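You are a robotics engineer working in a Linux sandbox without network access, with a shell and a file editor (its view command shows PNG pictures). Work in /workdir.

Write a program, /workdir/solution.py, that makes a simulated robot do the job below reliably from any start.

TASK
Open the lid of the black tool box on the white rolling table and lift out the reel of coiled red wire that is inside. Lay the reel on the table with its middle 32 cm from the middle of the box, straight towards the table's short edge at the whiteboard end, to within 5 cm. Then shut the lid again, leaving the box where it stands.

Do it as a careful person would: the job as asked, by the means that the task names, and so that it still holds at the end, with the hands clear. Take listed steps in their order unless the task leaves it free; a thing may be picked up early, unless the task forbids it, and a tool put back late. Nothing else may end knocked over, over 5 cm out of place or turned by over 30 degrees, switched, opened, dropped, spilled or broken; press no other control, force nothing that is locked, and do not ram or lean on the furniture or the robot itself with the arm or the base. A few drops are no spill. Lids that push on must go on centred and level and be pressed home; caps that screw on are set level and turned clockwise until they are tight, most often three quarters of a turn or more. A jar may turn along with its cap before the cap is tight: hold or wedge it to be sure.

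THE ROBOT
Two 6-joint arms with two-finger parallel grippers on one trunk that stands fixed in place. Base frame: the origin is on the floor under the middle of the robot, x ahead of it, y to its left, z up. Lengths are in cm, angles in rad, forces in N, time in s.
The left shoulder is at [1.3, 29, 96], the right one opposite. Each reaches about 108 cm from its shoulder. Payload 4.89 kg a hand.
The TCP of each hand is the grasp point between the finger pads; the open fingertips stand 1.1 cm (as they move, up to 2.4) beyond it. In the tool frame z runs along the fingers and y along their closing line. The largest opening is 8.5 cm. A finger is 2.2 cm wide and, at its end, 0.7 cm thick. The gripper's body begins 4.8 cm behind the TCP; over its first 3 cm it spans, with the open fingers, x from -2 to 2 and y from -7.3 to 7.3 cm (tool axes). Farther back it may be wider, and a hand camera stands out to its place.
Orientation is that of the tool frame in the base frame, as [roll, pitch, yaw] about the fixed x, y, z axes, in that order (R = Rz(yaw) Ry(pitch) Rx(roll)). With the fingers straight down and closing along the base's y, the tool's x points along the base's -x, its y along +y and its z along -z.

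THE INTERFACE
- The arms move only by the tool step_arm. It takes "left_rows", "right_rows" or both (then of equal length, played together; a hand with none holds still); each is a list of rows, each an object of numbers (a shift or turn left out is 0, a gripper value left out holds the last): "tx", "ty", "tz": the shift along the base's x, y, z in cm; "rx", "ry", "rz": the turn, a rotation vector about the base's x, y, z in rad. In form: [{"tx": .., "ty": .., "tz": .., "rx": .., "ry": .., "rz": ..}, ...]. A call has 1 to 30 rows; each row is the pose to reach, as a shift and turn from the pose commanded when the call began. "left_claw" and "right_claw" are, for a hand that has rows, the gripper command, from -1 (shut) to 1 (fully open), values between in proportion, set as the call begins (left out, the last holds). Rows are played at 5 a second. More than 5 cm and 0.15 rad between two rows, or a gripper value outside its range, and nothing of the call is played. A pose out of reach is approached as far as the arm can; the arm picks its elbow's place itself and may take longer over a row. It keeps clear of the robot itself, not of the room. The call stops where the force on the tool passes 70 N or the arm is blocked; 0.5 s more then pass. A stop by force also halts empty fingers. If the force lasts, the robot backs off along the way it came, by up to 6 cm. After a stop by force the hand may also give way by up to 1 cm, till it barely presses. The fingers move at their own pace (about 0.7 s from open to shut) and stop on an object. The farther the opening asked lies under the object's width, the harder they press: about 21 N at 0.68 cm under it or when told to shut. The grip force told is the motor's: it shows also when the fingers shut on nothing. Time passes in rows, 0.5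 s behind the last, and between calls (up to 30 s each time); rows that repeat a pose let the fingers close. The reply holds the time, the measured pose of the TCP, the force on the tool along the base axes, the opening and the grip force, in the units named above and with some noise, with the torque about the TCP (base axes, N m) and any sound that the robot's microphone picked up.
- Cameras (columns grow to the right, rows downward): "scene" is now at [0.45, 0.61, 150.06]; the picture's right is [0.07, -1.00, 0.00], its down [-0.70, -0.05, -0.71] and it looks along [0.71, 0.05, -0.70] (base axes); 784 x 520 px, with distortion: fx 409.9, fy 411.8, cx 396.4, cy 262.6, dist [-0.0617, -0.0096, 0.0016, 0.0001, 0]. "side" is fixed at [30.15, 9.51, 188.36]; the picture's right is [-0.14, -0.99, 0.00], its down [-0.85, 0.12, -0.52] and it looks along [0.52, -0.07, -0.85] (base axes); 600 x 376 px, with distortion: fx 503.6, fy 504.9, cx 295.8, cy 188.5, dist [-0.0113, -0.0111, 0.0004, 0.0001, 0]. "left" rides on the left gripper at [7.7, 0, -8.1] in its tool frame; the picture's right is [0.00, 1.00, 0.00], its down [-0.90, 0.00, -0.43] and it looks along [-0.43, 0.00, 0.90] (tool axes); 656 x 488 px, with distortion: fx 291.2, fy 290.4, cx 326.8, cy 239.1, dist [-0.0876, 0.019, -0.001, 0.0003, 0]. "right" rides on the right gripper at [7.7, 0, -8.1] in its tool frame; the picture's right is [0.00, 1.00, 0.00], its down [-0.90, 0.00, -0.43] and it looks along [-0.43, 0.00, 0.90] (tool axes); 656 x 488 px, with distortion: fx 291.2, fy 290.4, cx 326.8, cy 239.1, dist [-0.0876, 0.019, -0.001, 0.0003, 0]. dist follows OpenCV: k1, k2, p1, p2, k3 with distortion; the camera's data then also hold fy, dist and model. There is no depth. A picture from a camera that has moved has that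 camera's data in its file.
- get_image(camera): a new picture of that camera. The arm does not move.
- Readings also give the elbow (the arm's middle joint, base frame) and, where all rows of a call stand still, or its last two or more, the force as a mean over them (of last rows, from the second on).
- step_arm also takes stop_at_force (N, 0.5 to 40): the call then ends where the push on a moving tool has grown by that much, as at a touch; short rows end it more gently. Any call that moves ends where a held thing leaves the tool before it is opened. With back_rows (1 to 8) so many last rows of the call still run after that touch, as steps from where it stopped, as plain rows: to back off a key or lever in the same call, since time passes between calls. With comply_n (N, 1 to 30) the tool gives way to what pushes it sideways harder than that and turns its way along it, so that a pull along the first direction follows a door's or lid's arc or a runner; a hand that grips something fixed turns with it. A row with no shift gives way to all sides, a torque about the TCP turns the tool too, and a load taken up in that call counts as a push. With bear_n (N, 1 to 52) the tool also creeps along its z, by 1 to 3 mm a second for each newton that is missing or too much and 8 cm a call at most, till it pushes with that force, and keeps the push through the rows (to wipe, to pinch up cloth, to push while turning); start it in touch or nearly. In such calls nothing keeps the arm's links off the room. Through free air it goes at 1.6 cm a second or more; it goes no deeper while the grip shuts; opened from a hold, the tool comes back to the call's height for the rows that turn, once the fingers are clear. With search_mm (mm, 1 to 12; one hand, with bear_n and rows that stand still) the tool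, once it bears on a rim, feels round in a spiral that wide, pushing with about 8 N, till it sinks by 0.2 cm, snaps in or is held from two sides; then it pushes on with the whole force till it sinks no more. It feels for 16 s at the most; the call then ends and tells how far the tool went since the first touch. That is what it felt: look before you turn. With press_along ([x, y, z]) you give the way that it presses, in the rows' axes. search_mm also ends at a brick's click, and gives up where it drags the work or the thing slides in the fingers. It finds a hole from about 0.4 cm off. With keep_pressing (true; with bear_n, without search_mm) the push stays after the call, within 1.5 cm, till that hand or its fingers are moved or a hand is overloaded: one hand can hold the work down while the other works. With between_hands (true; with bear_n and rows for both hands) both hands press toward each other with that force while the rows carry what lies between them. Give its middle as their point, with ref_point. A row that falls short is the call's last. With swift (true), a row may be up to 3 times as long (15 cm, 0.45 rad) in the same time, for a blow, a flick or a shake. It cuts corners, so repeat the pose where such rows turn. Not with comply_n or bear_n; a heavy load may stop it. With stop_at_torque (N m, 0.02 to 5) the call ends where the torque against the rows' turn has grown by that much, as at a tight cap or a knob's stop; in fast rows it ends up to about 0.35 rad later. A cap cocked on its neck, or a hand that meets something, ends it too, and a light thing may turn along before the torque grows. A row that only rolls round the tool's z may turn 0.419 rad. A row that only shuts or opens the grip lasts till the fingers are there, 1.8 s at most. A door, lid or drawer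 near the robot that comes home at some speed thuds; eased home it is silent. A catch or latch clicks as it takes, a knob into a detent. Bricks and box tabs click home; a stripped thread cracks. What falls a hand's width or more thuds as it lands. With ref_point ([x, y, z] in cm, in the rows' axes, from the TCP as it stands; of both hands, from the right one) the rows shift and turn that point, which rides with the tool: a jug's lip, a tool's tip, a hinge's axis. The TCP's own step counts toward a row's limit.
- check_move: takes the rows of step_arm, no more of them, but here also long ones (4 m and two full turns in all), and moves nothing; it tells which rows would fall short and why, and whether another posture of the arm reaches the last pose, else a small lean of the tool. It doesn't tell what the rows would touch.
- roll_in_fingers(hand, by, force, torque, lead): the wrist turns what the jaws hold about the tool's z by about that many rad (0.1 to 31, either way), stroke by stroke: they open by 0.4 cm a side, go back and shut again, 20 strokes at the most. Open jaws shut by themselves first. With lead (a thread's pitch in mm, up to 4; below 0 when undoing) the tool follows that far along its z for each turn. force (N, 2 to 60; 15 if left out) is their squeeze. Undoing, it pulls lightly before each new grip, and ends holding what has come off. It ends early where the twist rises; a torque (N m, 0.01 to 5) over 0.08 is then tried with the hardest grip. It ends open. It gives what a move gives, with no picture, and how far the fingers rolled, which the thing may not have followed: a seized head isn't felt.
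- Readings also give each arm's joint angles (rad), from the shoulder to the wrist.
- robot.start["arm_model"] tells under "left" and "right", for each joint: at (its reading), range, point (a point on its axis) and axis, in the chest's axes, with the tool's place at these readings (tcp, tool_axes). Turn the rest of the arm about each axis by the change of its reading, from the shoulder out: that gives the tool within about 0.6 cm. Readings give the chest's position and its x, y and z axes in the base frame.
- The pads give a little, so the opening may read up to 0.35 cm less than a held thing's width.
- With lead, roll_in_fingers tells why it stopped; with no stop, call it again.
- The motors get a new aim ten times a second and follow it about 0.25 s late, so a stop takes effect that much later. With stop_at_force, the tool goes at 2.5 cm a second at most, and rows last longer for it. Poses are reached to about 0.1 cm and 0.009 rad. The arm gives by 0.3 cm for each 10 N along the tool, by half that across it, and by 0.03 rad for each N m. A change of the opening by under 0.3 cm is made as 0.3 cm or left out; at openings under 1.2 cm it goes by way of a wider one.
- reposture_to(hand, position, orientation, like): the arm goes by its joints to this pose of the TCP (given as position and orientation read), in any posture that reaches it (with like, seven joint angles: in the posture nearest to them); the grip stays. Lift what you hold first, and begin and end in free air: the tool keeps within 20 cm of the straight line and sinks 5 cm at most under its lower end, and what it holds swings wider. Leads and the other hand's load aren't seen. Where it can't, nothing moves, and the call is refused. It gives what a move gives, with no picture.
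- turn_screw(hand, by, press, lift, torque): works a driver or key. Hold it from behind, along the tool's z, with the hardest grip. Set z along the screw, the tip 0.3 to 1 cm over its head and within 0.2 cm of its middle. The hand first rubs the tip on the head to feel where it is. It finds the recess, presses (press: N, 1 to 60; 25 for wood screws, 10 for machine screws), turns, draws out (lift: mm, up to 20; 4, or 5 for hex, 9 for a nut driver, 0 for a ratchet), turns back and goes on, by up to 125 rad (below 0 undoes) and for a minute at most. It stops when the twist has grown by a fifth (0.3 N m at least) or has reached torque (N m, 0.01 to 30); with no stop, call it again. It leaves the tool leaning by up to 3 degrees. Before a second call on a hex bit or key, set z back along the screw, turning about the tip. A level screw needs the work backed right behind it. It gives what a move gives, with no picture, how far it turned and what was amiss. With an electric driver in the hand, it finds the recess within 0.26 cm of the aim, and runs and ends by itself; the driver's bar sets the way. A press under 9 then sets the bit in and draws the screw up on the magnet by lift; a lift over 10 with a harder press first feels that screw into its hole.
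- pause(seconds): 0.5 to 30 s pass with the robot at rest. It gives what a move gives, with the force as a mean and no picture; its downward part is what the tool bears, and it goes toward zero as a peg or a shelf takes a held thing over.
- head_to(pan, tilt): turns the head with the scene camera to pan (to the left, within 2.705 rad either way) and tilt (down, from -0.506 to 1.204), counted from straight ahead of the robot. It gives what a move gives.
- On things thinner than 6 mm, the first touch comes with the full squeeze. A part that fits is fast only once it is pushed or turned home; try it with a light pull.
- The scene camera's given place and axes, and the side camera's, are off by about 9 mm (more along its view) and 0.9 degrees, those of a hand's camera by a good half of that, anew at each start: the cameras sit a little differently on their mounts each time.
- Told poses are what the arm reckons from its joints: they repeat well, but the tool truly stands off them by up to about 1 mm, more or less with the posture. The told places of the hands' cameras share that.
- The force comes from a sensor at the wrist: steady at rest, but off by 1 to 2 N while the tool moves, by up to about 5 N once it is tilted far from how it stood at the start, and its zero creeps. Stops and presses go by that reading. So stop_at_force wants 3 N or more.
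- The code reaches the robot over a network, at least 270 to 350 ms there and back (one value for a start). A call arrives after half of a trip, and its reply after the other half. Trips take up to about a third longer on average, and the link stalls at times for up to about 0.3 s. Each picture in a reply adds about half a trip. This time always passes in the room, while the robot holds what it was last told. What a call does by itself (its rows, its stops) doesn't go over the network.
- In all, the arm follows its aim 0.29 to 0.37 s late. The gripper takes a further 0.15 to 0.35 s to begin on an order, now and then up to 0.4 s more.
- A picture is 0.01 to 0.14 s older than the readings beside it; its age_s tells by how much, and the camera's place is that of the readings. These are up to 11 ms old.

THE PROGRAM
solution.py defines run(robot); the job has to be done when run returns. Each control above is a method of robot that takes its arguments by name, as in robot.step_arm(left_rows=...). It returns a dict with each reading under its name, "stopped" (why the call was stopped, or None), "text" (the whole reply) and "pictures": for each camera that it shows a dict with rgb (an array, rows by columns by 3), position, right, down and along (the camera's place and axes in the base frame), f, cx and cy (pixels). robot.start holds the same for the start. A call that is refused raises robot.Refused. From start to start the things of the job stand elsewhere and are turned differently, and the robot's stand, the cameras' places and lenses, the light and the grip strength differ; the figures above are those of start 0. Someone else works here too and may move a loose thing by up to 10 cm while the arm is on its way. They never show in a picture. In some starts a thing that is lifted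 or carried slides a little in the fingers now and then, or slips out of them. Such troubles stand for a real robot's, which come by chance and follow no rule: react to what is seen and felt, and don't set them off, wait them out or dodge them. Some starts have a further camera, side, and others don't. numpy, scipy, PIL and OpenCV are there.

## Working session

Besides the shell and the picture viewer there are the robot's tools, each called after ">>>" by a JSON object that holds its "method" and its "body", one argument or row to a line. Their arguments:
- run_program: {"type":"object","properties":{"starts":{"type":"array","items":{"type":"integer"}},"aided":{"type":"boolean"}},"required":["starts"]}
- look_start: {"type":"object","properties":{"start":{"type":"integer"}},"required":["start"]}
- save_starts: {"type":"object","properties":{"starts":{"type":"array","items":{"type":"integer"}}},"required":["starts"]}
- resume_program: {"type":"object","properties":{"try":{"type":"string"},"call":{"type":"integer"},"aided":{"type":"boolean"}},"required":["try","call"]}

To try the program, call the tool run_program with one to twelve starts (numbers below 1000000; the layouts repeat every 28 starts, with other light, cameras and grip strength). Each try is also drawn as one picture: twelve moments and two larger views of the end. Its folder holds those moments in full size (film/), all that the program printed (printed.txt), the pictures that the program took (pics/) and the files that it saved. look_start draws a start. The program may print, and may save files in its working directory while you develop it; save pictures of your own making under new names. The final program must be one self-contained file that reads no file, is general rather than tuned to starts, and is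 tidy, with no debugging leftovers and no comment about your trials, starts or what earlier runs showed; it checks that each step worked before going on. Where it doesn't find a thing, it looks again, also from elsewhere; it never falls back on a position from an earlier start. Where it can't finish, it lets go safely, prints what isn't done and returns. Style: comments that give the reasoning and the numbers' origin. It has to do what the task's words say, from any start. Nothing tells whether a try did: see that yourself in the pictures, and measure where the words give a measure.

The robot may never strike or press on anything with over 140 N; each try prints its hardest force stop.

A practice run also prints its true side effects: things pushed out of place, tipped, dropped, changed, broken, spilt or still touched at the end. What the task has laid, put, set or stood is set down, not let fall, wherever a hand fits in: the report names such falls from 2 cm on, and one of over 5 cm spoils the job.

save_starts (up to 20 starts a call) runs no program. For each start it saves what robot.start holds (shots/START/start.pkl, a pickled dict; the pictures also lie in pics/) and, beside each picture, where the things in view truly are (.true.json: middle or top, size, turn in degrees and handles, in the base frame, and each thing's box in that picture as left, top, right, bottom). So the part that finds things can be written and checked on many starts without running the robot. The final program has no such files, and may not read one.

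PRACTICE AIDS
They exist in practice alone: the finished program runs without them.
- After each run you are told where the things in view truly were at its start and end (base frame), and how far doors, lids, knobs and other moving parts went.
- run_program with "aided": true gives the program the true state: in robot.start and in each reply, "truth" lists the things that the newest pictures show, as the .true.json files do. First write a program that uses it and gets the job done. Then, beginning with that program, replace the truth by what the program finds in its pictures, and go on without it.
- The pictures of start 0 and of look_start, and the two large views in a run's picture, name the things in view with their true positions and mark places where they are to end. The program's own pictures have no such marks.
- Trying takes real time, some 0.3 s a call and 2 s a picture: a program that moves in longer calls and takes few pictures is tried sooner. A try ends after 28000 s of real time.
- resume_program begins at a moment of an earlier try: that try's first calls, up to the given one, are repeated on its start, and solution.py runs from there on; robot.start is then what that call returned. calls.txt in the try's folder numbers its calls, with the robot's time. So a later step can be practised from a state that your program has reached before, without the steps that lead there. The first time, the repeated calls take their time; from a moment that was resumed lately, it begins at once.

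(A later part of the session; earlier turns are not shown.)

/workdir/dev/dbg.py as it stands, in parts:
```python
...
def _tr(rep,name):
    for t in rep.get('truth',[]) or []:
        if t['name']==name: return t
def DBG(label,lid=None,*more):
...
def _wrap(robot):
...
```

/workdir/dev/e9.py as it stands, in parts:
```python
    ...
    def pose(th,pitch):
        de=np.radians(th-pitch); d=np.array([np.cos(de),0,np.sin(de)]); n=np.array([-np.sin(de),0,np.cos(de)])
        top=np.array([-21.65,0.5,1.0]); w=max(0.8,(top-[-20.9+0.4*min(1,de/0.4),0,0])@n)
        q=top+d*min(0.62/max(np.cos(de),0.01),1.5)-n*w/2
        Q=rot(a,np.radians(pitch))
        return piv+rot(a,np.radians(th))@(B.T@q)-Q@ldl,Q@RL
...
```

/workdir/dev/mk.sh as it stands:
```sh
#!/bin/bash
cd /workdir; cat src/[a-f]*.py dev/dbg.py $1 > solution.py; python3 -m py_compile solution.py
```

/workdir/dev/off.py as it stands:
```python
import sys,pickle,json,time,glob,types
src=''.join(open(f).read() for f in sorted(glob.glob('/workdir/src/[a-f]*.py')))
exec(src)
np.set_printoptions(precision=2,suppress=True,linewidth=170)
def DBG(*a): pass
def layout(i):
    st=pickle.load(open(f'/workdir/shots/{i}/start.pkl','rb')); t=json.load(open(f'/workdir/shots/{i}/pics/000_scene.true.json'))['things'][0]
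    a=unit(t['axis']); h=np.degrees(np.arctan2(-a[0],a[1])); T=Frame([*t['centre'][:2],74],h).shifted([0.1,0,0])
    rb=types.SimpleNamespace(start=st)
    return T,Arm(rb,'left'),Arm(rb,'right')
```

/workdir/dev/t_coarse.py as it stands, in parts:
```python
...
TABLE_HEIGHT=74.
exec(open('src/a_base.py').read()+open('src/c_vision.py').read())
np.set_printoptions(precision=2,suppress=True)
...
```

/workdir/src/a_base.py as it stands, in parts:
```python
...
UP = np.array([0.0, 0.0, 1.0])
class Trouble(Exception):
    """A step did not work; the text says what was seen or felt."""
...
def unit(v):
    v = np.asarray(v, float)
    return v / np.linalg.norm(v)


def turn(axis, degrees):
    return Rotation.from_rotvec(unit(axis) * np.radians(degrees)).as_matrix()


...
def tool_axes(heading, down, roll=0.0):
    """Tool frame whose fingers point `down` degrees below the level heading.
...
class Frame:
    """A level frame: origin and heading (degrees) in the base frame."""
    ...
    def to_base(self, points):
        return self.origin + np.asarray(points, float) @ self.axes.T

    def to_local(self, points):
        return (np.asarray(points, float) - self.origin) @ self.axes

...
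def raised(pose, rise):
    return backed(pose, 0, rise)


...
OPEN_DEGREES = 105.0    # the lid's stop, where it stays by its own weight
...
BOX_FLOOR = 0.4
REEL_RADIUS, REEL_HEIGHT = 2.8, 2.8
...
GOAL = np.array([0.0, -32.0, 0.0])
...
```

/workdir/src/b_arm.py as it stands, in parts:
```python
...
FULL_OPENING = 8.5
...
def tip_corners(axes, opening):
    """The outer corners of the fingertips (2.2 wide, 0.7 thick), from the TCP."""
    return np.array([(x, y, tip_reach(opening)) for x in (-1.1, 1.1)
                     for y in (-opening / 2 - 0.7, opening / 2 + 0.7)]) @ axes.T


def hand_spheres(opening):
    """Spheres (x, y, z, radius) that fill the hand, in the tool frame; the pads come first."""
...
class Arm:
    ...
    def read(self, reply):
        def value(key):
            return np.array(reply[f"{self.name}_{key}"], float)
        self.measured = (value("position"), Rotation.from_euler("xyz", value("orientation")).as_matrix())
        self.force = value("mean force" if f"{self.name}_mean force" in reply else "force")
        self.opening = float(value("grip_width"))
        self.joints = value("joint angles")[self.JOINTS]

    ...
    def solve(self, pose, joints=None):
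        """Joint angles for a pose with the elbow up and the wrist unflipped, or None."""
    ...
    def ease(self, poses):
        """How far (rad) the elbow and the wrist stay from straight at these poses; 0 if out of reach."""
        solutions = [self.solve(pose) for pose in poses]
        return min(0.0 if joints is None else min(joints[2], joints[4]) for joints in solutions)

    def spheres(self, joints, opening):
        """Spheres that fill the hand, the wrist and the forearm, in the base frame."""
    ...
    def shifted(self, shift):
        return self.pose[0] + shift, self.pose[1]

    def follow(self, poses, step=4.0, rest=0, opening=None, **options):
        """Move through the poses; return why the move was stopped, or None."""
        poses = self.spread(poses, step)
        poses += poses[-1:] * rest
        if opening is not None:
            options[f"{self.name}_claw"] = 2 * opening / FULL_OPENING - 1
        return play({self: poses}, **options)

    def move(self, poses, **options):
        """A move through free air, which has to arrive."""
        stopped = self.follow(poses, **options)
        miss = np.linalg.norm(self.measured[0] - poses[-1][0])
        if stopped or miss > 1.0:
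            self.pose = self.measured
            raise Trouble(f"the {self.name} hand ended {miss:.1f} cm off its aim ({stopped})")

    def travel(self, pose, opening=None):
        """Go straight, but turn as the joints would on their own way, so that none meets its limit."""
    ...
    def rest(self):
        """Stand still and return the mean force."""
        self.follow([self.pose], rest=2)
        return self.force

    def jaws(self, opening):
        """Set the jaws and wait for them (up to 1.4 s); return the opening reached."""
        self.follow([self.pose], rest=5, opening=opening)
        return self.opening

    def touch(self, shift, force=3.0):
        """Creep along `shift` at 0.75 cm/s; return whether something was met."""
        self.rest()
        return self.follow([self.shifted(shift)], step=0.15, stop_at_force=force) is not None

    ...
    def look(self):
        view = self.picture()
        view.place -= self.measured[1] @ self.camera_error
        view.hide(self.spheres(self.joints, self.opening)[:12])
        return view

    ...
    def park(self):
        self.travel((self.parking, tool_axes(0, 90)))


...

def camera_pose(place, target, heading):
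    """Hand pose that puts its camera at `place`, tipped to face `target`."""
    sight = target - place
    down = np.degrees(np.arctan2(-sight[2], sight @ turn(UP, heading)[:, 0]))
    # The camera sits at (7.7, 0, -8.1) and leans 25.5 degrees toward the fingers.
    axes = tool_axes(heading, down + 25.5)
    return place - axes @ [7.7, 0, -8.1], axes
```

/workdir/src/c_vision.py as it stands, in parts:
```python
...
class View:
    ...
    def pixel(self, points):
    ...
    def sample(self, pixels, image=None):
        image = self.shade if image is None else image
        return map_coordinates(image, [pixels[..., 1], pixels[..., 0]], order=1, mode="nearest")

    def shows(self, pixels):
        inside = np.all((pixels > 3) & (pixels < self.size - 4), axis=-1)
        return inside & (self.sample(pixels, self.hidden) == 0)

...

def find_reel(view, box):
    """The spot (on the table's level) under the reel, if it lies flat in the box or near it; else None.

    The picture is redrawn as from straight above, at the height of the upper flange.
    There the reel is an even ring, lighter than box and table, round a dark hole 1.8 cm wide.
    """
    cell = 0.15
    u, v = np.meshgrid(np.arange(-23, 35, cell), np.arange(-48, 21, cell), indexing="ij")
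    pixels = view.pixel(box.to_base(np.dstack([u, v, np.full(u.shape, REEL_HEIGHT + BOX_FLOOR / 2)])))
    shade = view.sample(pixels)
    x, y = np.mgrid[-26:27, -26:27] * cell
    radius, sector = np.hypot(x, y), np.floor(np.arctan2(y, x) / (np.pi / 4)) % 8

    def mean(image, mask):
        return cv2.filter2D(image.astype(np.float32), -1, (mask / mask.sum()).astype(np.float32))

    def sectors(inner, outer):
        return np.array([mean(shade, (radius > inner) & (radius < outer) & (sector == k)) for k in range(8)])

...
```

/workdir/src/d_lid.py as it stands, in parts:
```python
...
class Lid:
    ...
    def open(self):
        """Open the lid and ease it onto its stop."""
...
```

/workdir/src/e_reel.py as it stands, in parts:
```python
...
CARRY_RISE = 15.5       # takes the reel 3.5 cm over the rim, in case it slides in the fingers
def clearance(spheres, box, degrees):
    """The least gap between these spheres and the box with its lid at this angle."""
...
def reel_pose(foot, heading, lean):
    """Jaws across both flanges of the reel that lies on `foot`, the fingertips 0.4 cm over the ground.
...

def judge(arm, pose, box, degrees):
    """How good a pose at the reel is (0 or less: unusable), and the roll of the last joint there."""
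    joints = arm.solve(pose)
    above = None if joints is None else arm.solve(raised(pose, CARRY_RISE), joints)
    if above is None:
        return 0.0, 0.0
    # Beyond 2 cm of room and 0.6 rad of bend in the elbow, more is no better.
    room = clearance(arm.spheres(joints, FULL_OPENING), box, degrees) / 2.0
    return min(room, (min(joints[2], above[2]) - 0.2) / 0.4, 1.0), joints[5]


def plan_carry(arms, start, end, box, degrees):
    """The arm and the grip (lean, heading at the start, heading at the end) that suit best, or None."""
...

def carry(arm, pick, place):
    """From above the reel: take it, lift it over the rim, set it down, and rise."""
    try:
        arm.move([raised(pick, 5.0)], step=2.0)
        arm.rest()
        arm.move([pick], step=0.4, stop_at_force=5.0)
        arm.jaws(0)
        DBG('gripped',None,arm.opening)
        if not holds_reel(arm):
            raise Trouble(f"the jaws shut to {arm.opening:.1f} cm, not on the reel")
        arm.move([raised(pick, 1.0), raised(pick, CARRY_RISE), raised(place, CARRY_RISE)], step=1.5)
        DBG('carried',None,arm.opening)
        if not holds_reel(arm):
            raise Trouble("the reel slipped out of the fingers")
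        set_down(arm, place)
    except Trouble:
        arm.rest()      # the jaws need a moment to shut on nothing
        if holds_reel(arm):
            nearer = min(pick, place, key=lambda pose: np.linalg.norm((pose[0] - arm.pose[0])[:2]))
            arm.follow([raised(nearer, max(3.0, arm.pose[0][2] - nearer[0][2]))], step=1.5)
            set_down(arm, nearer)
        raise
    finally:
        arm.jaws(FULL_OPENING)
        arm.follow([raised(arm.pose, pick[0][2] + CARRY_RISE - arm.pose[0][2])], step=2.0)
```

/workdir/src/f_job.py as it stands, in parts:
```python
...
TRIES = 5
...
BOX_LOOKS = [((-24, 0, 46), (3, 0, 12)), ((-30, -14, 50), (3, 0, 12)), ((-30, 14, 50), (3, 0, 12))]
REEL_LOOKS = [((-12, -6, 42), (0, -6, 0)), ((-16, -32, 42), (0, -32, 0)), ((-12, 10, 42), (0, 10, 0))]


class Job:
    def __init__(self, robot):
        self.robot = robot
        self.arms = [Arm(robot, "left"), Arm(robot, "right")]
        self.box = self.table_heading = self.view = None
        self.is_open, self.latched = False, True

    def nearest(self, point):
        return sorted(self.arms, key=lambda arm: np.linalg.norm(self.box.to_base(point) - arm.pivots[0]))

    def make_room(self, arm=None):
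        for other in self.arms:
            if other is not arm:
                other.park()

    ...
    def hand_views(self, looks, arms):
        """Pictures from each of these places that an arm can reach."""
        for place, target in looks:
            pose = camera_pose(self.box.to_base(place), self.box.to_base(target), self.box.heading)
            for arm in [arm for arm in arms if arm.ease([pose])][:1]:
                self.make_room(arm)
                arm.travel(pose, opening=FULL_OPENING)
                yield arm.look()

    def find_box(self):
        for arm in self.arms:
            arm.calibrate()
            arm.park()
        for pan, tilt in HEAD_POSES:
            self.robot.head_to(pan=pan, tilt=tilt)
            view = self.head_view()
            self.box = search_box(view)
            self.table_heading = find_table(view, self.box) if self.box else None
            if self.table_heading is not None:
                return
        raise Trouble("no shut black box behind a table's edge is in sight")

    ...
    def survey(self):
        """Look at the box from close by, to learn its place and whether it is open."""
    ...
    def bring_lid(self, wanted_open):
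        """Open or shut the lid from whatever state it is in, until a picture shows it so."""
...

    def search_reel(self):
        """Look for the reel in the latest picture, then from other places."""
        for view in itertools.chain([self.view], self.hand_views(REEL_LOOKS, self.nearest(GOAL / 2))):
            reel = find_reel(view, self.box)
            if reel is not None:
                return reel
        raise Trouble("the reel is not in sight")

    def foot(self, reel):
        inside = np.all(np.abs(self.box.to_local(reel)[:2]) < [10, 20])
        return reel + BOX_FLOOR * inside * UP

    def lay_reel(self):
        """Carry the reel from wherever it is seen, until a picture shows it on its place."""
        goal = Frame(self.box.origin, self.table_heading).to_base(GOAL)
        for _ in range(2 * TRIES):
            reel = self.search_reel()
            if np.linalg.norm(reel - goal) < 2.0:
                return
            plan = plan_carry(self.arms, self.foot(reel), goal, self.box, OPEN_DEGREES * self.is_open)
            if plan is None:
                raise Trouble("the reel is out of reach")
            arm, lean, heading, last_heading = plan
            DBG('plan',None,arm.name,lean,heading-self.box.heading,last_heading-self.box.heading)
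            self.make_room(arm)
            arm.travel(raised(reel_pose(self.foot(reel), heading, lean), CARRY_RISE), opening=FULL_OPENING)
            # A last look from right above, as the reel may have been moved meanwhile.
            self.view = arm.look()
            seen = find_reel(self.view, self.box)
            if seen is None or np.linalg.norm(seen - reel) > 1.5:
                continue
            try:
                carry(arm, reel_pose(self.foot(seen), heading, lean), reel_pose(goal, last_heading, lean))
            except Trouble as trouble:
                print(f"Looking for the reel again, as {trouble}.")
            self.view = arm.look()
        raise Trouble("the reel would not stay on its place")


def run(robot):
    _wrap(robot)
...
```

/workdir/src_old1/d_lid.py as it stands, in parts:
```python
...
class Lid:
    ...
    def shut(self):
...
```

```bash
cd /workdir && cat > dev/t10.py <<'E'
exec(open('/workdir/dev/off.py').read())
from multiprocessing import Pool
def room(pose,box,op):
    h=hand_spheres(op); return clearance(np.c_[pose[0]+h[:,:3]@pose[1].T,h[:,3]],box,105)
def one(i):
    box,L,R=layout(i); out=[f'layout {i}']
    for op,leans,dh in ((8.5,(0,-8,8,-16,16,-24,24),30),(7.0,range(-40,41,8),15)):
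        rows=[]
        for u in (-6.4,-5,-3,0,3,5,6.4):
            row=[]
            for v in (-15.6,-14,-12,-8):
                foot=box.to_base([u,v,.4]); C=[]
                for lean in leans:
                    for h in range(0,360,dh):
                        p=reel_pose(foot,box.heading+h,lean); C.append((room(p,box,op),lean,h,p))
                C.sort(key=lambda c:-c[0]); best=-9
                for r,lean,h,p in C[:60]:
                    if r<best or r<-1: break
                    for a in (L,R):
                        q=a.solve(p)
                        if q is not None and a.solve(raised(p,15.5),q) is not None: best=max(best,clearance(a.spheres(q,op),box,105))
                row.append(f'{best:5.1f}({C[0][0]:4.1f})')
            rows.append(f'u {u:5}: '+' '.join(row))
        out+= [f'opening {op}']+rows
    return '\n'.join(out)
with Pool(2) as p:
    for s in p.map(one,[int(a) for a in sys.argv[1:]]): print(s)
E
time python3 dev/t10.py 12 2 0 6
```

```text
layout 12
opening 8.5
u  -6.4:  -0.7(-0.7)  -0.5(-0.5)   0.0( 0.0)   2.2( 2.2)
u    -5:  -0.7(-0.7)  -0.5(-0.5)   1.4( 1.4)   2.0( 2.0)
u    -3:  -0.0( 0.0)   1.3( 1.3)   1.3( 1.5)   2.9( 3.4)
u     0:   2.3( 2.3)   2.4( 2.4)   2.7( 2.7)   3.2( 3.2)
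u     3:   0.0( 0.0)   1.3( 1.3)   1.5( 1.5)   3.4( 3.4)
u     5:  -0.7(-0.7)  -0.5(-0.5)   1.4( 1.4)   2.0( 2.0)
u   6.4:  -0.7(-0.7)  -0.5(-0.5)   0.0( 0.0)   2.2( 2.2)
opening 7.0
u  -6.4:  -0.5(-0.4)   0.1( 0.4)   0.9( 1.1)   2.2( 2.2)
u    -5:   0.2( 0.3)   0.9( 1.0)   1.7( 1.8)   2.3( 2.3)
u    -3:   1.1( 1.1)   1.9( 2.0)   2.7( 2.9)   3.0( 3.4)
u     0:   2.4( 2.4)   2.8( 2.8)   3.0( 3.0)   3.6( 3.6)
u     3:   1.1( 1.1)   2.0( 2.0)   2.9( 2.9)   3.4( 3.4)
u     5:   0.3( 0.3)   0.9( 1.0)   1.7( 1.8)   2.3( 3.2)
u   6.4:  -0.5(-0.4)   0.4( 0.4)   1.0( 1.3)   2.2( 2.2)
layout 2
opening 8.5
u  -6.4:  -0.7(-0.7)  -0.7(-0.5)  -0.4( 0.0)   1.0( 2.2)
u    -5:  -0.7(-0.7)  -0.7(-0.5)  -0.3( 1.4)   1.0( 2.0)
u    -3:  -0.4( 0.0)  -0.3( 1.3)   0.4( 1.5)   1.4( 3.4)
u     0:   2.3( 2.3)   2.4( 2.4)   2.7( 2.7)   2.7( 3.2)
u     3:   0.0( 0.0)   1.3( 1.3)   1.5( 1.5)   2.9( 3.4)
u     5:  -0.7(-0.7)  -0.5(-0.5)   1.4( 1.4)   2.0( 2.0)
u   6.4:  -0.9(-0.7)  -0.5(-0.5)   0.0( 0.0)   2.2( 2.2)
opening 7.0
u  -6.4:  -0.9(-0.4)  -0.8( 0.4)   0.5( 1.1)   1.0( 2.2)
u    -5:  -0.9( 0.3)  -0.1( 1.0)   0.3( 1.8)   1.0( 2.3)
u    -3:   1.1( 1.1)   1.1( 2.0)   1.4( 2.9)   2.1( 3.4)
u     0:   2.3( 2.4)   2.8( 2.8)   3.0( 3.0)   3.6( 3.6)
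u     3:   1.0( 1.1)   1.9( 2.0)   2.9( 2.9)   3.0( 3.4)
u     5:   0.2( 0.3)   0.9( 1.0)   1.7( 1.8)   2.3( 3.2)
u   6.4:  -0.5(-0.4)   0.1( 0.4)   1.1( 1.3)   2.2( 2.2)
layout 0
opening 8.5
u  -6.4:  -0.7(-0.7)  -0.5(-0.5)   0.0( 0.0)   2.2( 2.2)
u    -5:  -0.7(-0.7)  -0.5(-0.5)   1.4( 1.4)   2.0( 2.0)
u    -3:   0.0( 0.0)   1.3( 1.3)   1.3( 1.5)   2.9( 3.4)
u     0:   2.3( 2.3)   2.4( 2.4)   2.7( 2.7)   3.2( 3.2)
u     3:   0.0( 0.0)   1.3( 1.3)   1.5( 1.5)   3.4( 3.4)
u     5:  -0.7(-0.7)  -0.5(-0.5)   1.4( 1.4)   2.0( 2.0)
u   6.4:  -0.7(-0.7)  -0.5(-0.5)   0.0( 0.0)   2.2( 2.2)
opening 7.0
u  -6.4:  -0.5(-0.4)   0.1( 0.4)   0.9( 1.1)   2.2( 2.2)
u    -5:   0.2( 0.3)   0.9( 1.0)   1.7( 1.8)   2.3( 2.3)
u    -3:   1.1( 1.1)   1.9( 2.0)   2.7( 2.9)   3.0( 3.4)
u     0:   2.4( 2.4)   2.8( 2.8)   3.0( 3.0)   3.6( 3.6)
u     3:   1.1( 1.1)   2.0( 2.0)   2.9( 2.9)   3.4( 3.4)
u     5:   0.3( 0.3)   1.0( 1.0)   1.8( 1.8)   3.2( 3.2)
u   6.4:  -0.4(-0.4)   0.4( 0.4)   1.3( 1.3)   2.2( 2.2)
layout 6
opening 8.5
u  -6.4:  -0.7(-0.7)  -0.5(-0.5)  -0.0( 0.0)   1.1( 2.2)
u    -5:  -0.7(-0.7)  -0.5(-0.5)   1.4( 1.4)   2.0( 2.0)
u    -3:   0.0( 0.0)   1.3( 1.3)   1.5( 1.5)   3.4( 3.4)
u     0:   2.3( 2.3)   2.4( 2.4)   2.7( 2.7)   3.2( 3.2)
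u     3:   0.0( 0.0)   1.3( 1.3)   1.5( 1.5)   3.4( 3.4)
u     5:  -0.7(-0.7)  -0.5(-0.5)   1.4( 1.4)   2.0( 2.0)
u   6.4:  -0.8(-0.7)  -0.5(-0.5)   0.0( 0.0)   2.2( 2.2)
opening 7.0
u  -6.4:  -0.4(-0.4)   0.4( 0.4)   0.9( 1.1)   1.2( 2.2)
u    -5:   0.3( 0.3)   1.0( 1.0)   1.7( 1.8)   2.3( 2.3)
u    -3:   1.1( 1.1)   2.0( 2.0)   2.8( 2.9)   3.4( 3.4)
u     0:   2.4( 2.4)   2.8( 2.8)   3.0( 3.0)   3.6( 3.6)
u     3:   0.9( 1.1)   1.9( 2.0)   2.9( 2.9)   3.4( 3.4)
u     5:   0.2( 0.3)   0.9( 1.0)   1.7( 1.8)   2.3( 3.2)
u   6.4:  -0.5(-0.4)   0.1( 0.4)   0.9( 1.3)   2.2( 2.2)
real	0m11.523s
user	0m19.320s
sys	0m0.127s
```

```bash
cd /workdir && cat > dev/r8.py <<'E'

def resumed(robot):
    _wrap(robot)
    job=Job(robot)
    for cam in ('scene','left','right'):
        t=_tr(robot.get_image(camera=cam),'tool box lid')
        if t: break
    a=t['axis']; h=np.degrees(np.arctan2(-a[0],a[1]))
    job.box=Frame([*t['pivot'][:2],74],h).shifted([-10.6,0,0]); job.is_open=True; job.latched=False; job.table_heading=h
    return job
def run(robot):
    job=resumed(robot)
    for v in job.hand_views(REEL_LOOKS[:2]+[((-6,-26,32),(-4,-24,0))],job.nearest(GOAL/2)): print(find_reel(v,job.box))
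E
dev/mk.sh dev/r8.py; tail -3 runs/029_start12/calls.txt runs/030_start12/calls.txt
```

```text
tail: option used in invalid context -- 3
```

```bash
cd /workdir && for d in 029 030 028; do tail -n 2 runs/${d}_start12/calls.txt; done
```

```text
88 206.1 s pause
89 206.4 s get_image
97 226.5 s pause
98 227.0 s get_image
79 180.1 s pause
80 180.4 s get_image
```

>>> {"method": "resume_program", "body": {
  "try": "runs/029_start12",
  "call": 89,
  "aided": true
}}

```text
start 12: the program ran to its end; ended at 227 s after 13 calls; force stops 0; side effects: wire s1 was dropped, not set down; wire reel was let fall 14 cm into its place; picture: runs/035_start12/film.png
truly, at the start (base frame, cm): tool box lid middle [84.9, -6.0, 90.7], turned to -0.0 degrees (shut 0.0, open 105.0); rolling table top top [98.5, 20.0, 74.0], turned -90.0 degrees
truly, at the end (base frame, cm): tool box lid middle [102.5, -6.1, 95.7], turned to 105.0 degrees (shut 0.0, open 105.0); wire reel middle [79.0, -28.4, 76.8], turned 87.0 degrees; rolling table top top [98.5, 20.0, 74.0], turned -90.0 degrees; tool box middle [85.0, -6.0, 80.1], turned -90.0 degrees
truly, parts that move: tool box lid turns from 0 (shut) to 105 (open) degrees: -0 at the start, -0 to 105 on the way, 105 at the end
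reel [ 31.9  -20.4    0.     0.01   0.    -0.  ]
None
reel [ 26.8  -33.15   0.     0.     0.01  -0.  ]
None
reel [-23.     6.75  -0.    -0.16   0.08   0.  ]
None
```

>>> {"method": "resume_program", "body": {
  "try": "runs/030_start12",
  "call": 98,
  "aided": true
}}

```text
start 12: the program ran to its end; ended at 246 s after 13 calls; force stops 0; side effects: wire reel was let fall 4 cm into its place; picture: runs/036_start12/film.png
truly, at the start (base frame, cm): tool box lid middle [84.9, -6.0, 90.7], turned to -0.0 degrees (shut 0.0, open 105.0); rolling table top top [98.5, 20.0, 74.0], turned -90.0 degrees
truly, at the end (base frame, cm): tool box lid middle [103.3, -6.3, 95.7], turned to 105.0 degrees (shut 0.0, open 105.0); wire reel middle [84.0, -14.7, 75.8], turned 30.0 degrees; rolling table top top [98.5, 20.0, 74.0], turned -90.0 degrees; tool box middle [85.8, -5.7, 80.1], turned -92.0 degrees
truly, parts that move: tool box lid turns from 0 (shut) to 105 (open) degrees: -0 at the start, -0 to 105 on the way, 105 at the end
reel [-0.95 -9.3   0.63  1.89  1.08  0.02]
[ 84.49 -14.76  74.  ]
reel [-0.8  -9.3   0.48  1.45  1.17  0.  ]
[ 84.56 -14.83  74.  ]
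reel [-0.95 -9.3   0.51  1.52  0.9   0.03]
[ 84.49 -14.87  74.  ]
```

```bash
cd /workdir && ls runs/035_start12/pics | grep png; python3 - <<'E'
from PIL import Image
import numpy as np,glob
fs=sorted(glob.glob('runs/035_start12/pics/*_right.png')+glob.glob('runs/035_start12/pics/*_left.png'))[-3:]
print(fs)
ims=[np.array(Image.open(f).convert('RGB')) for f in fs]
Image.fromarray(np.hstack(ims)).save('dev/v.png')
E
```

```text
118_right.png
119_scene.png
123_right.png
128_right.png
132_right.png
['runs/035_start12/pics/123_right.png', 'runs/035_start12/pics/128_right.png', 'runs/035_start12/pics/132_right.png']
```

View /workdir/dev/v.png

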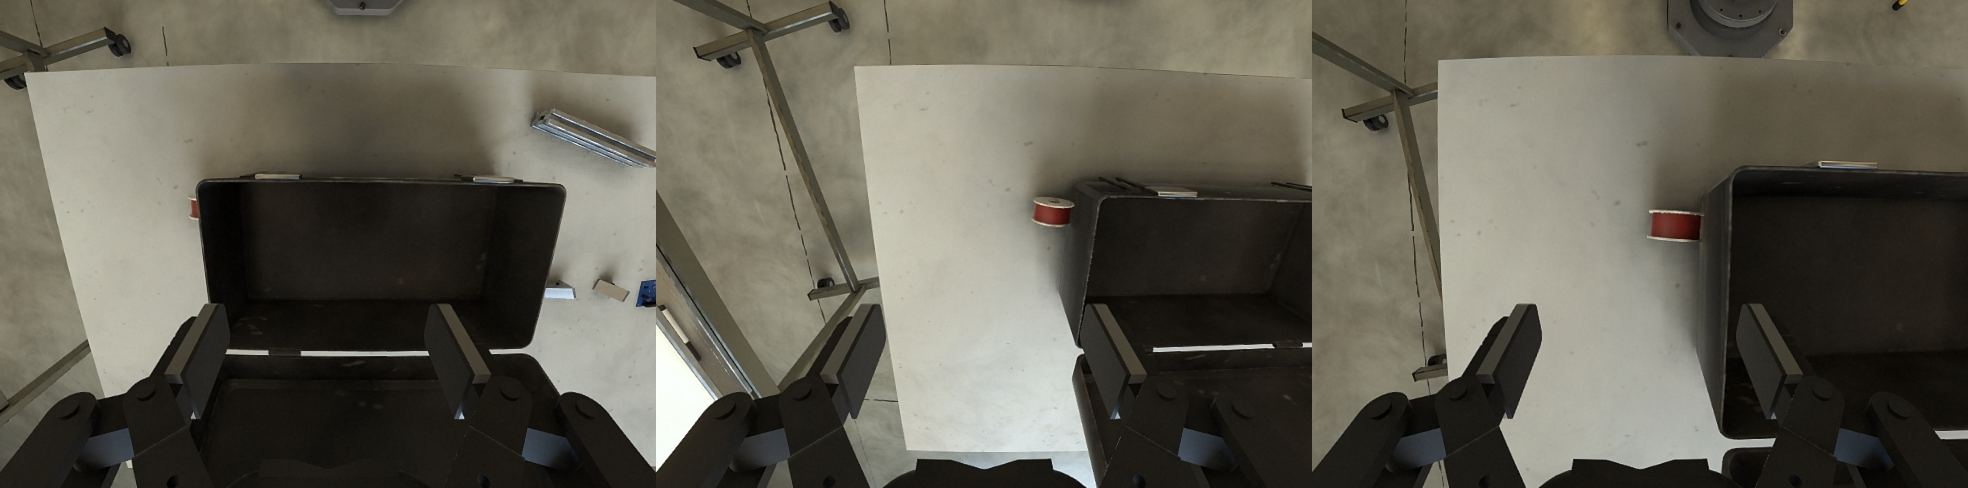

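```bash
cd /workdir && cp -r src src_old3 && python3 - <<'E'
p='src/c_vision.py'; s=open(p).read()
old=s[s.index("def find_reel(view, box):"):s.index("    shade = view.sample(pixels)\n    x, y = np.mgrid[-26")]
new='''CELL = 0.15


def from_above(view, box, height):
    """A level grid (u, v) over the box and the free end of the table, and its pixels in this view."""
    u, v = np.meshgrid(np.arange(-23, 35, CELL), np.arange(-48, 21, CELL), indexing="ij")
    return u, v, view.pixel(box.to_base(np.dstack([u, v, np.full(u.shape, height)])))


def find_reel(view, box):
    """The spot (on the table's level) under the reel, if it lies flat; else None.

    Its upper flange is an even ring, lighter than box and table, round a dark hole 1.8 cm wide.
    """
    u, v, pixels = from_above(view, box, REEL_HEIGHT + BOX_FLOOR / 2)
'''
s=s.replace(old,new).replace("np.mgrid[-26:27, -26:27] * cell","np.mgrid[-26:27, -26:27] * CELL")
s+='''

def find_coil(view, box):
    """The red coil of a reel on its rim: the area seen (cm2), the spot under it, and its axis; or None."""
    u, v, pixels = from_above(view, box, 1.6 * REEL_RADIUS)
    red, green = (np.log(view.sample(pixels, cv2.blur(view.rgb[..., i], (3, 3))) + 10) for i in (0, 1))
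    # Taking off the median removes the camera's colour cast.
    mask = (red - green - np.median(red - green) > 0.3) & view.shows(pixels)
    count, labels, stats, _ = cv2.connectedComponentsWithStats(mask.astype(np.uint8))
    # The whole coil shows as 2.4 by 5.3 cm, narrower along its axis.
    patches = [(stats[i, cv2.CC_STAT_AREA] * CELL ** 2, i) for i in range(1, count)]
    DBG('coil',None,sorted(round(p[0],1) for p in patches)[-3:])
    area, label = max((patch for patch in patches if 5 < patch[0] < 25), default=(0, None))
    if label is None:
        return None
    cells = np.c_[u[labels == label], v[labels == label]]
    narrow = np.linalg.eigh(np.cov(cells.T))[1][:, 0]
    return area, box.to_base([*cells.mean(axis=0), 0]), box.axes[:, :2] @ narrow
'''
open(p,'w').write(s)

p='src/e_reel.py'; s=open(p).read()
s=s.replace('''def judge(arm, pose, box, degrees):''','''def judge(arm, pose, box, degrees, opening=FULL_OPENING):''').replace("arm.spheres(joints, FULL_OPENING), box","arm.spheres(joints, opening), box")
s+='''

def plan_drag(arms, top, box, degrees):
    """The arm and the pose that best put shut fingertips on this point."""
    options = []
    for arm, lean, heading in itertools.product(arms, (0, -16, 16, -32, 32), range(0, 360, 15)):
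        axes = tool_axes(box.heading + heading, 90 - lean)
        corners = tip_corners(axes, 0)
        pose = top - corners[corners[:, 2] < corners[:, 2].min() + 0.1].mean(axis=0), axes
        options.append((judge(arm, pose, box, degrees, 0)[0] - abs(lean) / 200, arm, pose))
    score, arm, pose = max(options, key=lambda option: option[0])
    if score <= 0:
        raise Trouble("the reel is out of reach")
    return arm, pose


def drag(arm, pose, shift):
    """From above the reel: draw it along by its top with shut fingertips, and rise.

    This gets it out of a corner, and lays it flat if it stands on its rim.
    """
    arm.rest()
    arm.follow([raised(pose, 2.0)], stop_at_force=6.0)
    if arm.touch(-3.5 * UP):
        DBG('top',None,arm.measured[0]-pose[0])
        arm.follow([arm.shifted(shift)], step=0.4, bear_n=4.0, press_along=[0, 0, -1])
        DBG('dragged',None,arm.measured[0]-pose[0],arm.force)
        arm.pose = arm.measured
    arm.move([raised(arm.pose, CARRY_RISE)], step=2.0)
    arm.jaws(FULL_OPENING)
'''
open(p,'w').write(s)

p='src/f_job.py'; s=open(p).read()
old=s[s.index("    def search_reel(self):"):s.index("def run(robot):")]
new='''    def search_reel(self):
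        """The spot under the reel, and its axis if it stands on its rim; from new views if need be."""
        coils = []
        for view in itertools.chain([self.view], self.hand_views(REEL_LOOKS, self.nearest(GOAL / 2))):
            reel = find_reel(view, self.box)
            if reel is not None:
                return reel, None
            coils += filter(None, [find_coil(view, self.box)])
        if not coils:
            raise Trouble("the reel is not in sight")
        return max(coils, key=lambda coil: coil[0])[1:]

    def in_box(self, reel):
        return np.all(np.abs(self.box.to_local(reel)[:2]) < [10, 19])

    def foot(self, reel):
        return reel + BOX_FLOOR * self.in_box(reel) * UP

    def free_reel(self, reel, axis, goal):
        """Draw a reel that cannot be gripped toward open ground; on its rim, along its axis."""
        way = (self.box.origin if self.in_box(reel) else goal) - reel
        if axis is not None:
            way = axis * np.copysign(1, axis @ way)
        top = self.foot(reel) + (REEL_HEIGHT if axis is None else 2 * REEL_RADIUS) * UP
        arm, pose = plan_drag(self.arms, top, self.box, OPEN_DEGREES * self.is_open)
        DBG('drag',None,arm.name,self.box.to_local(top),self.box.axes.T@way,self.box.axes.T@pose[1][:,2])
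        self.make_room(arm)
        arm.travel(raised(pose, CARRY_RISE), opening=0)
        drag(arm, pose, 5.0 * unit(way))
        self.view = arm.look()

    def carry_reel(self, reel, goal, arm, lean, heading, last_heading):
        DBG('plan',None,arm.name,lean,heading-self.box.heading,last_heading-self.box.heading)
        self.make_room(arm)
        arm.travel(raised(reel_pose(self.foot(reel), heading, lean), CARRY_RISE), opening=FULL_OPENING)
        # A last look from right above, as the reel may have been moved meanwhile.
        self.view = arm.look()
        seen = find_reel(self.view, self.box)
        if seen is None or np.linalg.norm(seen - reel) > 1.5:
            return
        try:
            carry(arm, reel_pose(self.foot(seen), heading, lean), reel_pose(goal, last_heading, lean))
        except Trouble as trouble:
            print(f"Looking for the reel again, as {trouble}.")
        self.view = arm.look()

    def lay_reel(self):
        """Move the reel from wherever it is seen, until a picture shows it flat on its place."""
        goal = Frame(self.box.origin, self.table_heading).to_base(GOAL)
        for _ in range(2 * TRIES):
            reel, axis = self.search_reel()
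            if axis is None and np.linalg.norm(reel - goal) < 2.0:
                return
            plan = axis is None and plan_carry(self.arms, self.foot(reel), goal, self.box, OPEN_DEGREES * self.is_open)
            if plan:
                self.carry_reel(reel, goal, *plan)
            else:
                self.free_reel(reel, axis, goal)
        raise Trouble("the reel would not stay on its place")


'''
s=s.replace(old,new)
open(p,'w').write(s)
E
cat > dev/r9.py <<'E'

def resumed(robot):
    _wrap(robot)
    job=Job(robot)
    for cam in ('scene','left','right'):
        t=_tr(robot.get_image(camera=cam),'tool box lid')
        if t: break
    a=t['axis']; h=np.degrees(np.arctan2(-a[0],a[1]))
    job.box=Frame([*t['pivot'][:2],74],h).shifted([-10.6,0,0]); job.is_open=True; job.latched=False; job.table_heading=h
    return job
def run(robot):
    job=resumed(robot)
    arm=min(job.arms,key=lambda a:np.linalg.norm(a.pose[0]-job.box.origin))
    job.view=arm.look()
    job.lay_reel()
E
dev/mk.sh dev/r9.py
```

```text
(no output)
```

>>> {"method": "resume_program", "body": {
  "try": "runs/029_start12",
  "call": 89,
  "aided": true
}}

```text
start 12: the program ran to its end; ended at 302 s after 38 calls; force stops 0; side effects: wire s1 was dropped, not set down; picture: runs/037_start12/film.png
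truly, at the start (base frame, cm): tool box lid middle [84.9, -6.0, 90.7], turned to -0.0 degrees (shut 0.0, open 105.0); rolling table top top [98.5, 20.0, 74.0], turned -90.0 degrees
truly, at the end (base frame, cm): tool box lid middle [102.5, -6.1, 95.7], turned to 105.0 degrees (shut 0.0, open 105.0); wire reel middle [85.1, -38.8, 75.4], turned 154.0 degrees; rolling table top top [98.5, 20.0, 74.0], turned -90.0 degrees; tool box middle [85.0, -6.0, 80.1], turned -90.0 degrees
truly, parts that move: tool box lid turns from 0 (shut) to 105 (open) degrees: -0 at the start, -0 to 105 on the way, 105 at the end
reel [ 13.   -42.15   0.     0.     0.01   0.  ]
coil []
reel [32.65 11.25  0.    0.    0.01 -0.  ]
coil [np.float64(1.6)]
reel [ 33.25 -20.7    0.     0.     0.    -0.  ]
coil [np.float64(10.7)]
drag right [ -5.29 -22.73   5.6 ] [ 0.99 -0.13  0.  ] [ 0.    0.53 -0.85]
top [0.03 0.03 0.02]
dragged [ 4.96 -0.62 -0.45] [-0.4  0.8  1.5]
reel [ -2.3  -23.1    0.62   1.87   0.68   0.02]
plan right 24 90.0 90.0
reel [ -2.3  -22.2    0.57   1.72   1.     0.02]
gripped 5.56
carried 5.56
landed True [ 0.01 -0.01  0.  ] 5.56
reel [ -0.05 -32.1    0.44   1.94   0.44   0.01]
```

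>>> {"method": "resume_program", "body": {
  "try": "runs/028_start12",
  "call": 80,
  "aided": true
}}

```text
start 12: the program crashed; ended at 210 s after 11 calls; force stops 0; side effects: wire s1 was dropped, not set down; wire reel was let fall 14 cm into its place; picture: runs/038_start12/film.png
truly, at the start (base frame, cm): tool box lid middle [84.9, -6.0, 90.7], turned to -0.0 degrees (shut 0.0, open 105.0); rolling table top top [98.5, 20.0, 74.0], turned -90.0 degrees
truly, at the end (base frame, cm): tool box lid middle [102.5, -6.1, 95.7], turned to 105.0 degrees (shut 0.0, open 105.0); wire reel middle [81.4, -17.1, 75.8], turned -84.0 degrees; rolling table top top [98.5, 20.0, 74.0], turned -90.0 degrees; tool box middle [85.0, -6.0, 80.1], turned -90.0 degrees; aluminium profile middle [69.2, 25.4, 77.0], turned -107.0 degrees
truly, parts that move: tool box lid turns from 0 (shut) to 105 (open) degrees: -0 at the start, -0 to 105 on the way, 105 at the end
reel [ -4.85 -14.85   0.29   0.87   0.74   0.03]
drag right [ -4.91 -14.87   3.2 ] [ 4.91 14.87  0.  ] [-0.26 -0.46 -0.85]
top [-0.05  0.03  0.01]
dragged [ 1.61  4.64 -0.01] [-1.1 -2.1  2.6]
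   >> 209.8 right hand out of reach, approached as far as the arm can: row 6 (row 6: joint 3 at its end (1 is at the shoulder); short by 2.0 cm and 0.0 rad)
Traceback (most recent call last):
  File "solution.py", line 1251, in run
    job.lay_reel()
    ~~~~~~~~~~~~^^
  File "solution.py", line 1189, in lay_reel
    self.free_reel(reel, axis, goal)
    ~~~~~~~~~~~~~~^^^^^^^^^^^^^^^^^^
  File "solution.py", line 1160, in free_reel
    drag(arm, pose, 5.0 * unit(way))
    ~~~~^^^^^^^^^^^^^^^^^^^^^^^^^^^^
  File "solution.py", line 1031, in drag
    arm.move([raised(arm.pose, CARRY_RISE)], step=2.0)
    ~~~~~~~~^^^^^^^^^^^^^^^^^^^^^^^^^^^^^^^^^^^^^^^^^^
  File "solution.py", line 245, in move
    raise Trouble(f"the {self.name} hand ended {miss:.1f} cm off its aim ({stopped})")
<run_path>.Trouble: the right hand ended 6.1 cm off its aim (None)
```

```bash
cd /workdir && python3 - <<'E'
p='src/e_reel.py'; s=open(p).read()
old=s[s.index("def plan_drag("):]
new='''def plan_drag(arms, top, shift, box, degrees):
    """The arm and the pose that best put shut fingertips on this point, to go on by `shift`."""
    options = []
    for arm, lean, heading in itertools.product(arms, (0, -16, 16, -32, 32), range(0, 360, 15)):
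        axes = tool_axes(box.heading + heading, 90 - lean)
        corners = tip_corners(axes, 0)
        place = top - corners[corners[:, 2] < corners[:, 2].min() + 0.1].mean(axis=0)
        score = min(judge(arm, (point, axes), box, degrees, 0)[0] for point in (place, place + shift))
        options.append((score - abs(lean) / 200, arm, (place, axes)))
    score, arm, pose = max(options, key=lambda option: option[0])
    if score <= 0:
        raise Trouble("the reel is out of reach")
    return arm, pose


def drag(arm, pose, shift):
    """From above the reel: draw it along by its top with shut fingertips, and rise.

    This gets it out of a corner, and lays it flat if it stands on its rim.
    """
    arm.rest()
    arm.follow([raised(pose, 2.0)], stop_at_force=6.0)
    if arm.touch(-3.5 * UP):
        DBG('top',None,arm.measured[0]-pose[0])
        arm.follow([arm.shifted(shift)], step=0.4, bear_n=4.0, press_along=[0, 0, -1])
        DBG('dragged',None,arm.measured[0]-pose[0],arm.force)
        arm.pose = arm.measured
    rise_from(arm, pose)
    arm.jaws(FULL_OPENING)
'''
s=s.replace(old,new)
s=s.replace('''def carry(arm, pick, place):''','''def rise_from(arm, pose):
    arm.follow([raised(arm.pose, pose[0][2] + CARRY_RISE - arm.pose[0][2])], step=2.0)


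def carry(arm, pick, place):''')
s=s.replace('''        arm.follow([raised(arm.pose, pick[0][2] + CARRY_RISE - arm.pose[0][2])], step=2.0)
''','''        rise_from(arm, pick)
''')
s=s.replace('''        arm.move([raised(pick, 5.0)], step=2.0)
        arm.rest()
        arm.move([pick], step=0.4, stop_at_force=5.0)
''','''        arm.rest()
        arm.move([pick], step=0.55, stop_at_force=5.0)
''')
open(p,'w').write(s)

p='src/f_job.py'; s=open(p).read()
old=s[s.index("    def free_reel(self"):]
new='''    def free_reel(self, reel, axis, goal):
        """Draw a reel that cannot be gripped 5 cm toward open ground; if on its rim, along its axis."""
        way = unit((self.box.origin if self.in_box(reel) else goal) - reel)
        shift = 5.0 * way if axis is None else np.copysign(5.0, axis @ way) * axis
        top = self.foot(reel) + (REEL_HEIGHT if axis is None else 2 * REEL_RADIUS) * UP
        arm, pose = plan_drag(self.arms, top, shift, self.box, self.lid_degrees)
        DBG('drag',None,arm.name,self.box.to_local(top),self.box.axes.T@shift,self.box.axes.T@pose[1][:,2])
        self.make_room(arm)
        arm.travel(raised(pose, CARRY_RISE), opening=0)
        drag(arm, pose, shift)
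        self.view = arm.look()

    def carry_reel(self, reel, goal, arm, lean, heading, last_heading):
        DBG('plan',None,arm.name,lean,heading-self.box.heading,last_heading-self.box.heading)
        self.make_room(arm)
        arm.travel(raised(reel_pose(self.foot(reel), heading, lean), CARRY_RISE), opening=FULL_OPENING)
        # A last look from right above, as the reel, or the box with it, may have been moved meanwhile.
        view = arm.look()
        seen = find_reel(view, self.box)
        if seen is None or np.linalg.norm(seen - reel) > 1.5:
            self.survey()
            self.view = self.view if seen is None else view
            return
        try:
            carry(arm, reel_pose(self.foot(seen), heading, lean), reel_pose(goal, last_heading, lean))
            self.reel_set_down = True
        except Trouble as trouble:
            print(f"Looking for the reel again, as {trouble}.")
        self.view = arm.look()

    def lay_reel(self):
        """Move the reel from wherever it is seen, until it has been set down and shows flat on its place."""
        for _ in range(2 * TRIES):
            goal = Frame(self.box.origin, self.table_heading).to_base(GOAL)
            reel, axis = self.search_reel()
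            # 2 cm here leave 3 cm of the tolerance for the error of the pictures.
            if self.reel_set_down and axis is None and np.linalg.norm(reel - goal) < 2.0:
                return
            self.reel_set_down = False
            plan = axis is None and plan_carry(self.arms, self.foot(reel), goal, self.box, self.lid_degrees)
            if plan:
                self.carry_reel(reel, goal, *plan)
            else:
                self.free_reel(reel, axis, goal)
        raise Trouble("the reel would not stay on its place")


def run(robot):
    _wrap(robot) # DBG
    job = Job(robot)
    steps = [("find the box", job.find_box),
             ("open the lid", lambda: job.bring_lid(True)),
             ("lay the reel on the table", job.lay_reel),
             ("shut the lid", lambda: job.bring_lid(False)),
             ("see that the reel is still on its place", job.lay_reel)]
    for index, (_, step) in enumerate(steps):
        try:
            step()
        except Trouble as trouble:
            print(f"Stopped, as {trouble}. Not done:", "; ".join(name for name, _ in steps[index:]))
            break
    else:
        print("The reel lies on its place and the lid is shut.")
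    # Each step lets go and draws back even when it fails, so the way to the parking places is free.
    for arm in job.arms:
        try:
            arm.park()
        except Trouble as trouble:
            print(f"Not parked, as {trouble}.")
'''
s=s.replace(old,new)
s=s.replace('''        self.is_open, self.latched = False, True

''','''        self.is_open, self.latched, self.reel_set_down = False, True, False

    @property
    def lid_degrees(self):
        return OPEN_DEGREES if self.is_open else 0.0

''')
s=s.replace('''REEL_LOOKS = [((-12, -6, 42), (0, -6, 0)), ((-16, -32, 42), (0, -32, 0)), ((-12, 10, 42), (0, 10, 0))]''',
'''REEL_LOOKS = [((-8, -6, 42), (0, -6, 0)), ((-12, -30, 42), (0, -30, 0)), ((-8, 10, 42), (0, 10, 0)),
              ((-22, -12, 42), (-16, -12, 0)), ((0, -34, 42), (18, -30, 0))]''')
open(p,'w').write(s)
E
cat > dev/t11.py <<'E'
exec(open('/workdir/dev/off.py').read())
for i in range(28):
    try: box,L,R=layout(i)
    except Exception as e: continue
    out=[]
    for place,target in REEL_LOOKS+BOX_LOOKS:
        p=camera_pose(box.to_base(place),box.to_base(target),box.heading)
        out.append('/'.join('-' if (q:=a.solve(p)) is None else f'{clearance(a.spheres(q,8.5),box,105):.0f}' for a in (L,R)))
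    print(i,*[f'{o:8}' for o in out])
E
python3 dev/t11.py; dev/mk.sh dev/r9.py
```

```text
0 -/-      19/19    -/-      19/19    -/12     26/-     32/-     32/-    
1 -/-      -/-      12/-     19/-     -/-      26/-     32/32    32/-    
2 -/-      -/-      -/-      19/-     -/-      26/-     32/32    32/-    
3 12/-     19/19    -/-      19/19    -/12     26/-     32/32    32/-    
4 -/-      19/19    -/-      19/19    -/12     26/-     32/32    32/-    
5 -/-      19/19    -/-      19/19    -/12     26/-     32/-     32/-    
6 -/-      -/-      12/-     19/-     -/-      26/-     32/32    32/-    
7 -/-      -/-      12/-     19/-     -/-      26/-     32/32    32/-    
8 -/-      19/19    -/-      19/19    -/12     26/-     32/-     32/-    
9 -/-      -/19     -/-      19/19    -/-      26/26    32/32    32/-    
10 -/-      -/19     -/-      -/19     -/-      26/26    -/32     32/32   
11 -/-      -/19     -/-      -/19     -/-      26/26    32/32    32/32   
12 -/-      -/19     -/-      -/19     -/-      26/26    -/32     32/32   
13 -/-      -/19     -/-      19/19    -/-      26/26    32/32    32/-    
14 -/-      -/19     -/-      -/19     -/-      26/26    -/32     32/32   
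15 -/-      -/-      -/-      19/-     -/-      26/-     32/-     32/-    
16 -/-      -/19     -/-      19/19    -/-      26/26    32/32    32/-    
17 -/-      -/-      12/-     19/-     -/-      26/-     32/32    32/-    
18 -/-      -/19     12/-     19/19    -/-      26/26    32/32    32/-    
19 -/-      -/19     -/-      19/19    -/-      26/-     32/32    32/-    
20 -/-      -/19     12/-     19/19    -/-      26/-     32/32    32/-    
21 -/-      -/19     -/-      -/19     -/-      26/26    32/32    32/32   
22 -/-      -/19     -/-      19/-     -/-      26/-     32/32    32/-    
23 -/-      -/19     12/-     19/19    -/-      26/26    32/32    32/-    
24 -/-      -/19     -/-      -/19     -/-      26/26    32/32    32/32   
25 -/-      -/19     -/-      19/19    -/-      26/26    32/32    32/-    
26 -/-      -/19     12/-     19/19    -/-      26/26    32/32    32/-    
27 -/-      -/19     -/-      -/19     -/-      26/26    32/32    32/32   
```

>>> {"method": "resume_program", "body": {
  "try": "runs/028_start12",
  "call": 80,
  "aided": true
}}

```text
start 12: the program ran to its end; ended at 261 s after 29 calls; force stops 0; side effects: none; picture: runs/039_start12/film.png
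truly, at the start (base frame, cm): tool box lid middle [84.9, -6.0, 90.7], turned to -0.0 degrees (shut 0.0, open 105.0); rolling table top top [98.5, 20.0, 74.0], turned -90.0 degrees
truly, at the end (base frame, cm): tool box lid middle [102.5, -6.1, 95.7], turned to 105.0 degrees (shut 0.0, open 105.0); wire reel middle [85.7, -37.7, 75.4], turned -83.0 degrees; rolling table top top [98.5, 20.0, 74.0], turned -90.0 degrees; tool box middle [85.0, -6.0, 80.1], turned -90.0 degrees
truly, parts that move: tool box lid turns from 0 (shut) to 105 (open) degrees: -0 at the start, -0 to 105 on the way, 105 at the end
reel [ -4.85 -14.85   0.25   0.74   0.77   0.01]
drag right [ -4.88 -14.85   3.2 ] [1.56 4.75 0.  ] [-0.19 -0.19 -0.96]
top [-0.    0.01  0.02]
dragged [ 1.64  4.72 -0.02] [-1.5 -2.5  5.6]
reel [ -3.35 -10.5    0.45   1.36   1.05   0.05]
plan right 8 210.0 210.0
reel [ -4.4  -11.1    0.5    1.49   1.14   0.  ]
gripped 5.56
carried 5.56
landed True [-0.05  0.08 -0.2 ] 5.56
reel [  0.25 -31.65   0.48   1.89   0.48   0.  ]
```

```bash
cd /workdir && python3 - <<'E'
p='src/b_arm.py'; s=open(p).read()
old=s[s.index("def camera_pose("):]
new='''def camera_pose(place, target, heading, roll):
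    """Hand pose that puts its camera at `place`, tipped to face `target` and rolled about that line."""
    sight = target - place
    down = np.degrees(np.arctan2(-sight[2], sight @ turn(UP, heading)[:, 0]))
    # The camera sits at (7.7, 0, -8.1) and leans 25.5 degrees toward the fingers.
    axes = turn(sight, roll) @ tool_axes(heading, down + 25.5)
    return place - axes @ [7.7, 0, -8.1], axes
'''
s=s.replace(old,new); open(p,'w').write(s)
p='src/f_job.py'; s=open(p).read()
old=s[s.index("        for place, target in looks:"):s.index("    def find_box")]
new='''        for place, target in self.box.to_base(looks):
            # Rolling the camera round to the far side brings the wrist nearer to the shoulder.
            for roll, arm in itertools.product((0, 60, -60, 120, -120), arms):
                pose = camera_pose(place, target, self.box.heading, roll)
                if arm.ease([pose]):
                    self.make_room(arm)
                    arm.travel(pose, opening=FULL_OPENING)
                    yield arm.look()
                    break

'''
s=s.replace(old,new)
old=s[s.index("REEL_LOOKS = "):s.index("\n\nclass Job")]
new='''REEL_LOOKS = [((-10, -28, 38), (0, -28, 0)), ((-7, -6, 38), (0, -6, 0)), ((-7, 10, 38), (0, 10, 0)),
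              ((-22, -12, 38), (-16, -12, 0)), ((-4, -36, 38), (18, -34, 0))]
'''
s=s.replace(old,new); open(p,'w').write(s)
E
cat > dev/t11.py <<'E'
exec(open('/workdir/dev/off.py').read())
for i in range(28):
    box,L,R=layout(i); job=Job(L.robot); job.box=box
    out=[]
    for place,target in box.to_base(REEL_LOOKS):
        for roll,a in itertools.product((0,60,-60,120,-120),job.nearest(GOAL/2)):
            p=camera_pose(place,target,box.heading,roll)
            if a.ease([p]):
                out.append(f'{a.name[0]}{roll}:{clearance(a.spheres(a.solve(p),8.5),box,105):.0f}'); break
        else: out.append('-')
    print(i,*[f'{o:10}' for o in out])
E
python3 dev/t11.py
```

```text
0 r0:15      r60:12     l60:12     r0:16      r0:15     
1 r60:18     l0:10      l0:10      l0:16      r60:18    
2 r60:18     l-60:12    l60:12     r0:16      r60:18    
3 r0:15      r0:10      r60:9      r0:16      r0:15     
4 r0:15      r0:10      l60:12     r0:16      r0:15     
5 r0:15      r60:12     l60:12     r0:16      r0:15     
6 r60:18     l60:12     l0:10      l0:16      r60:18    
7 r60:18     l60:12     l0:10      l0:16      r60:18    
8 r0:15      r60:12     l60:12     r0:16      r0:15     
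9 r0:15      r60:12     l60:12     r0:16      r0:15     
10 r0:15      r60:12     r60:12     r0:16      r0:15     
11 r0:15      r60:12     l-60:12    r0:16      r0:15     
12 r0:15      r60:12     r60:12     r0:16      r0:15     
13 r0:15      r60:12     l60:12     r0:16      r0:15     
14 r0:15      r60:12     r60:12     r0:16      r0:15     
15 r60:18     l60:12     l60:12     l0:16      r60:18    
16 r0:15      r60:12     l0:10      r0:16      r0:15     
17 r60:18     l60:12     l0:10      l0:16      r60:18    
18 r0:15      l60:12     l0:10      l0:16      r0:15     
19 r0:15      r60:12     l0:10      r0:16      r0:15     
20 r0:15      l60:12     l0:10      l0:16      r0:15     
21 r0:15      r60:12     r60:12     r0:16      r0:15     
22 r60:18     l-60:12    l0:10      l0:16      r0:15     
23 r0:15      l60:12     l0:10      l0:16      r0:15     
24 r0:15      r60:12     l-60:12    r0:16      r0:15     
25 r0:15      r60:12     l60:12     r0:16      r0:15     
26 r0:15      l60:12     l0:10      l0:16      r0:15     
27 r0:15      r60:12     r60:12     r0:16      r0:15     
```

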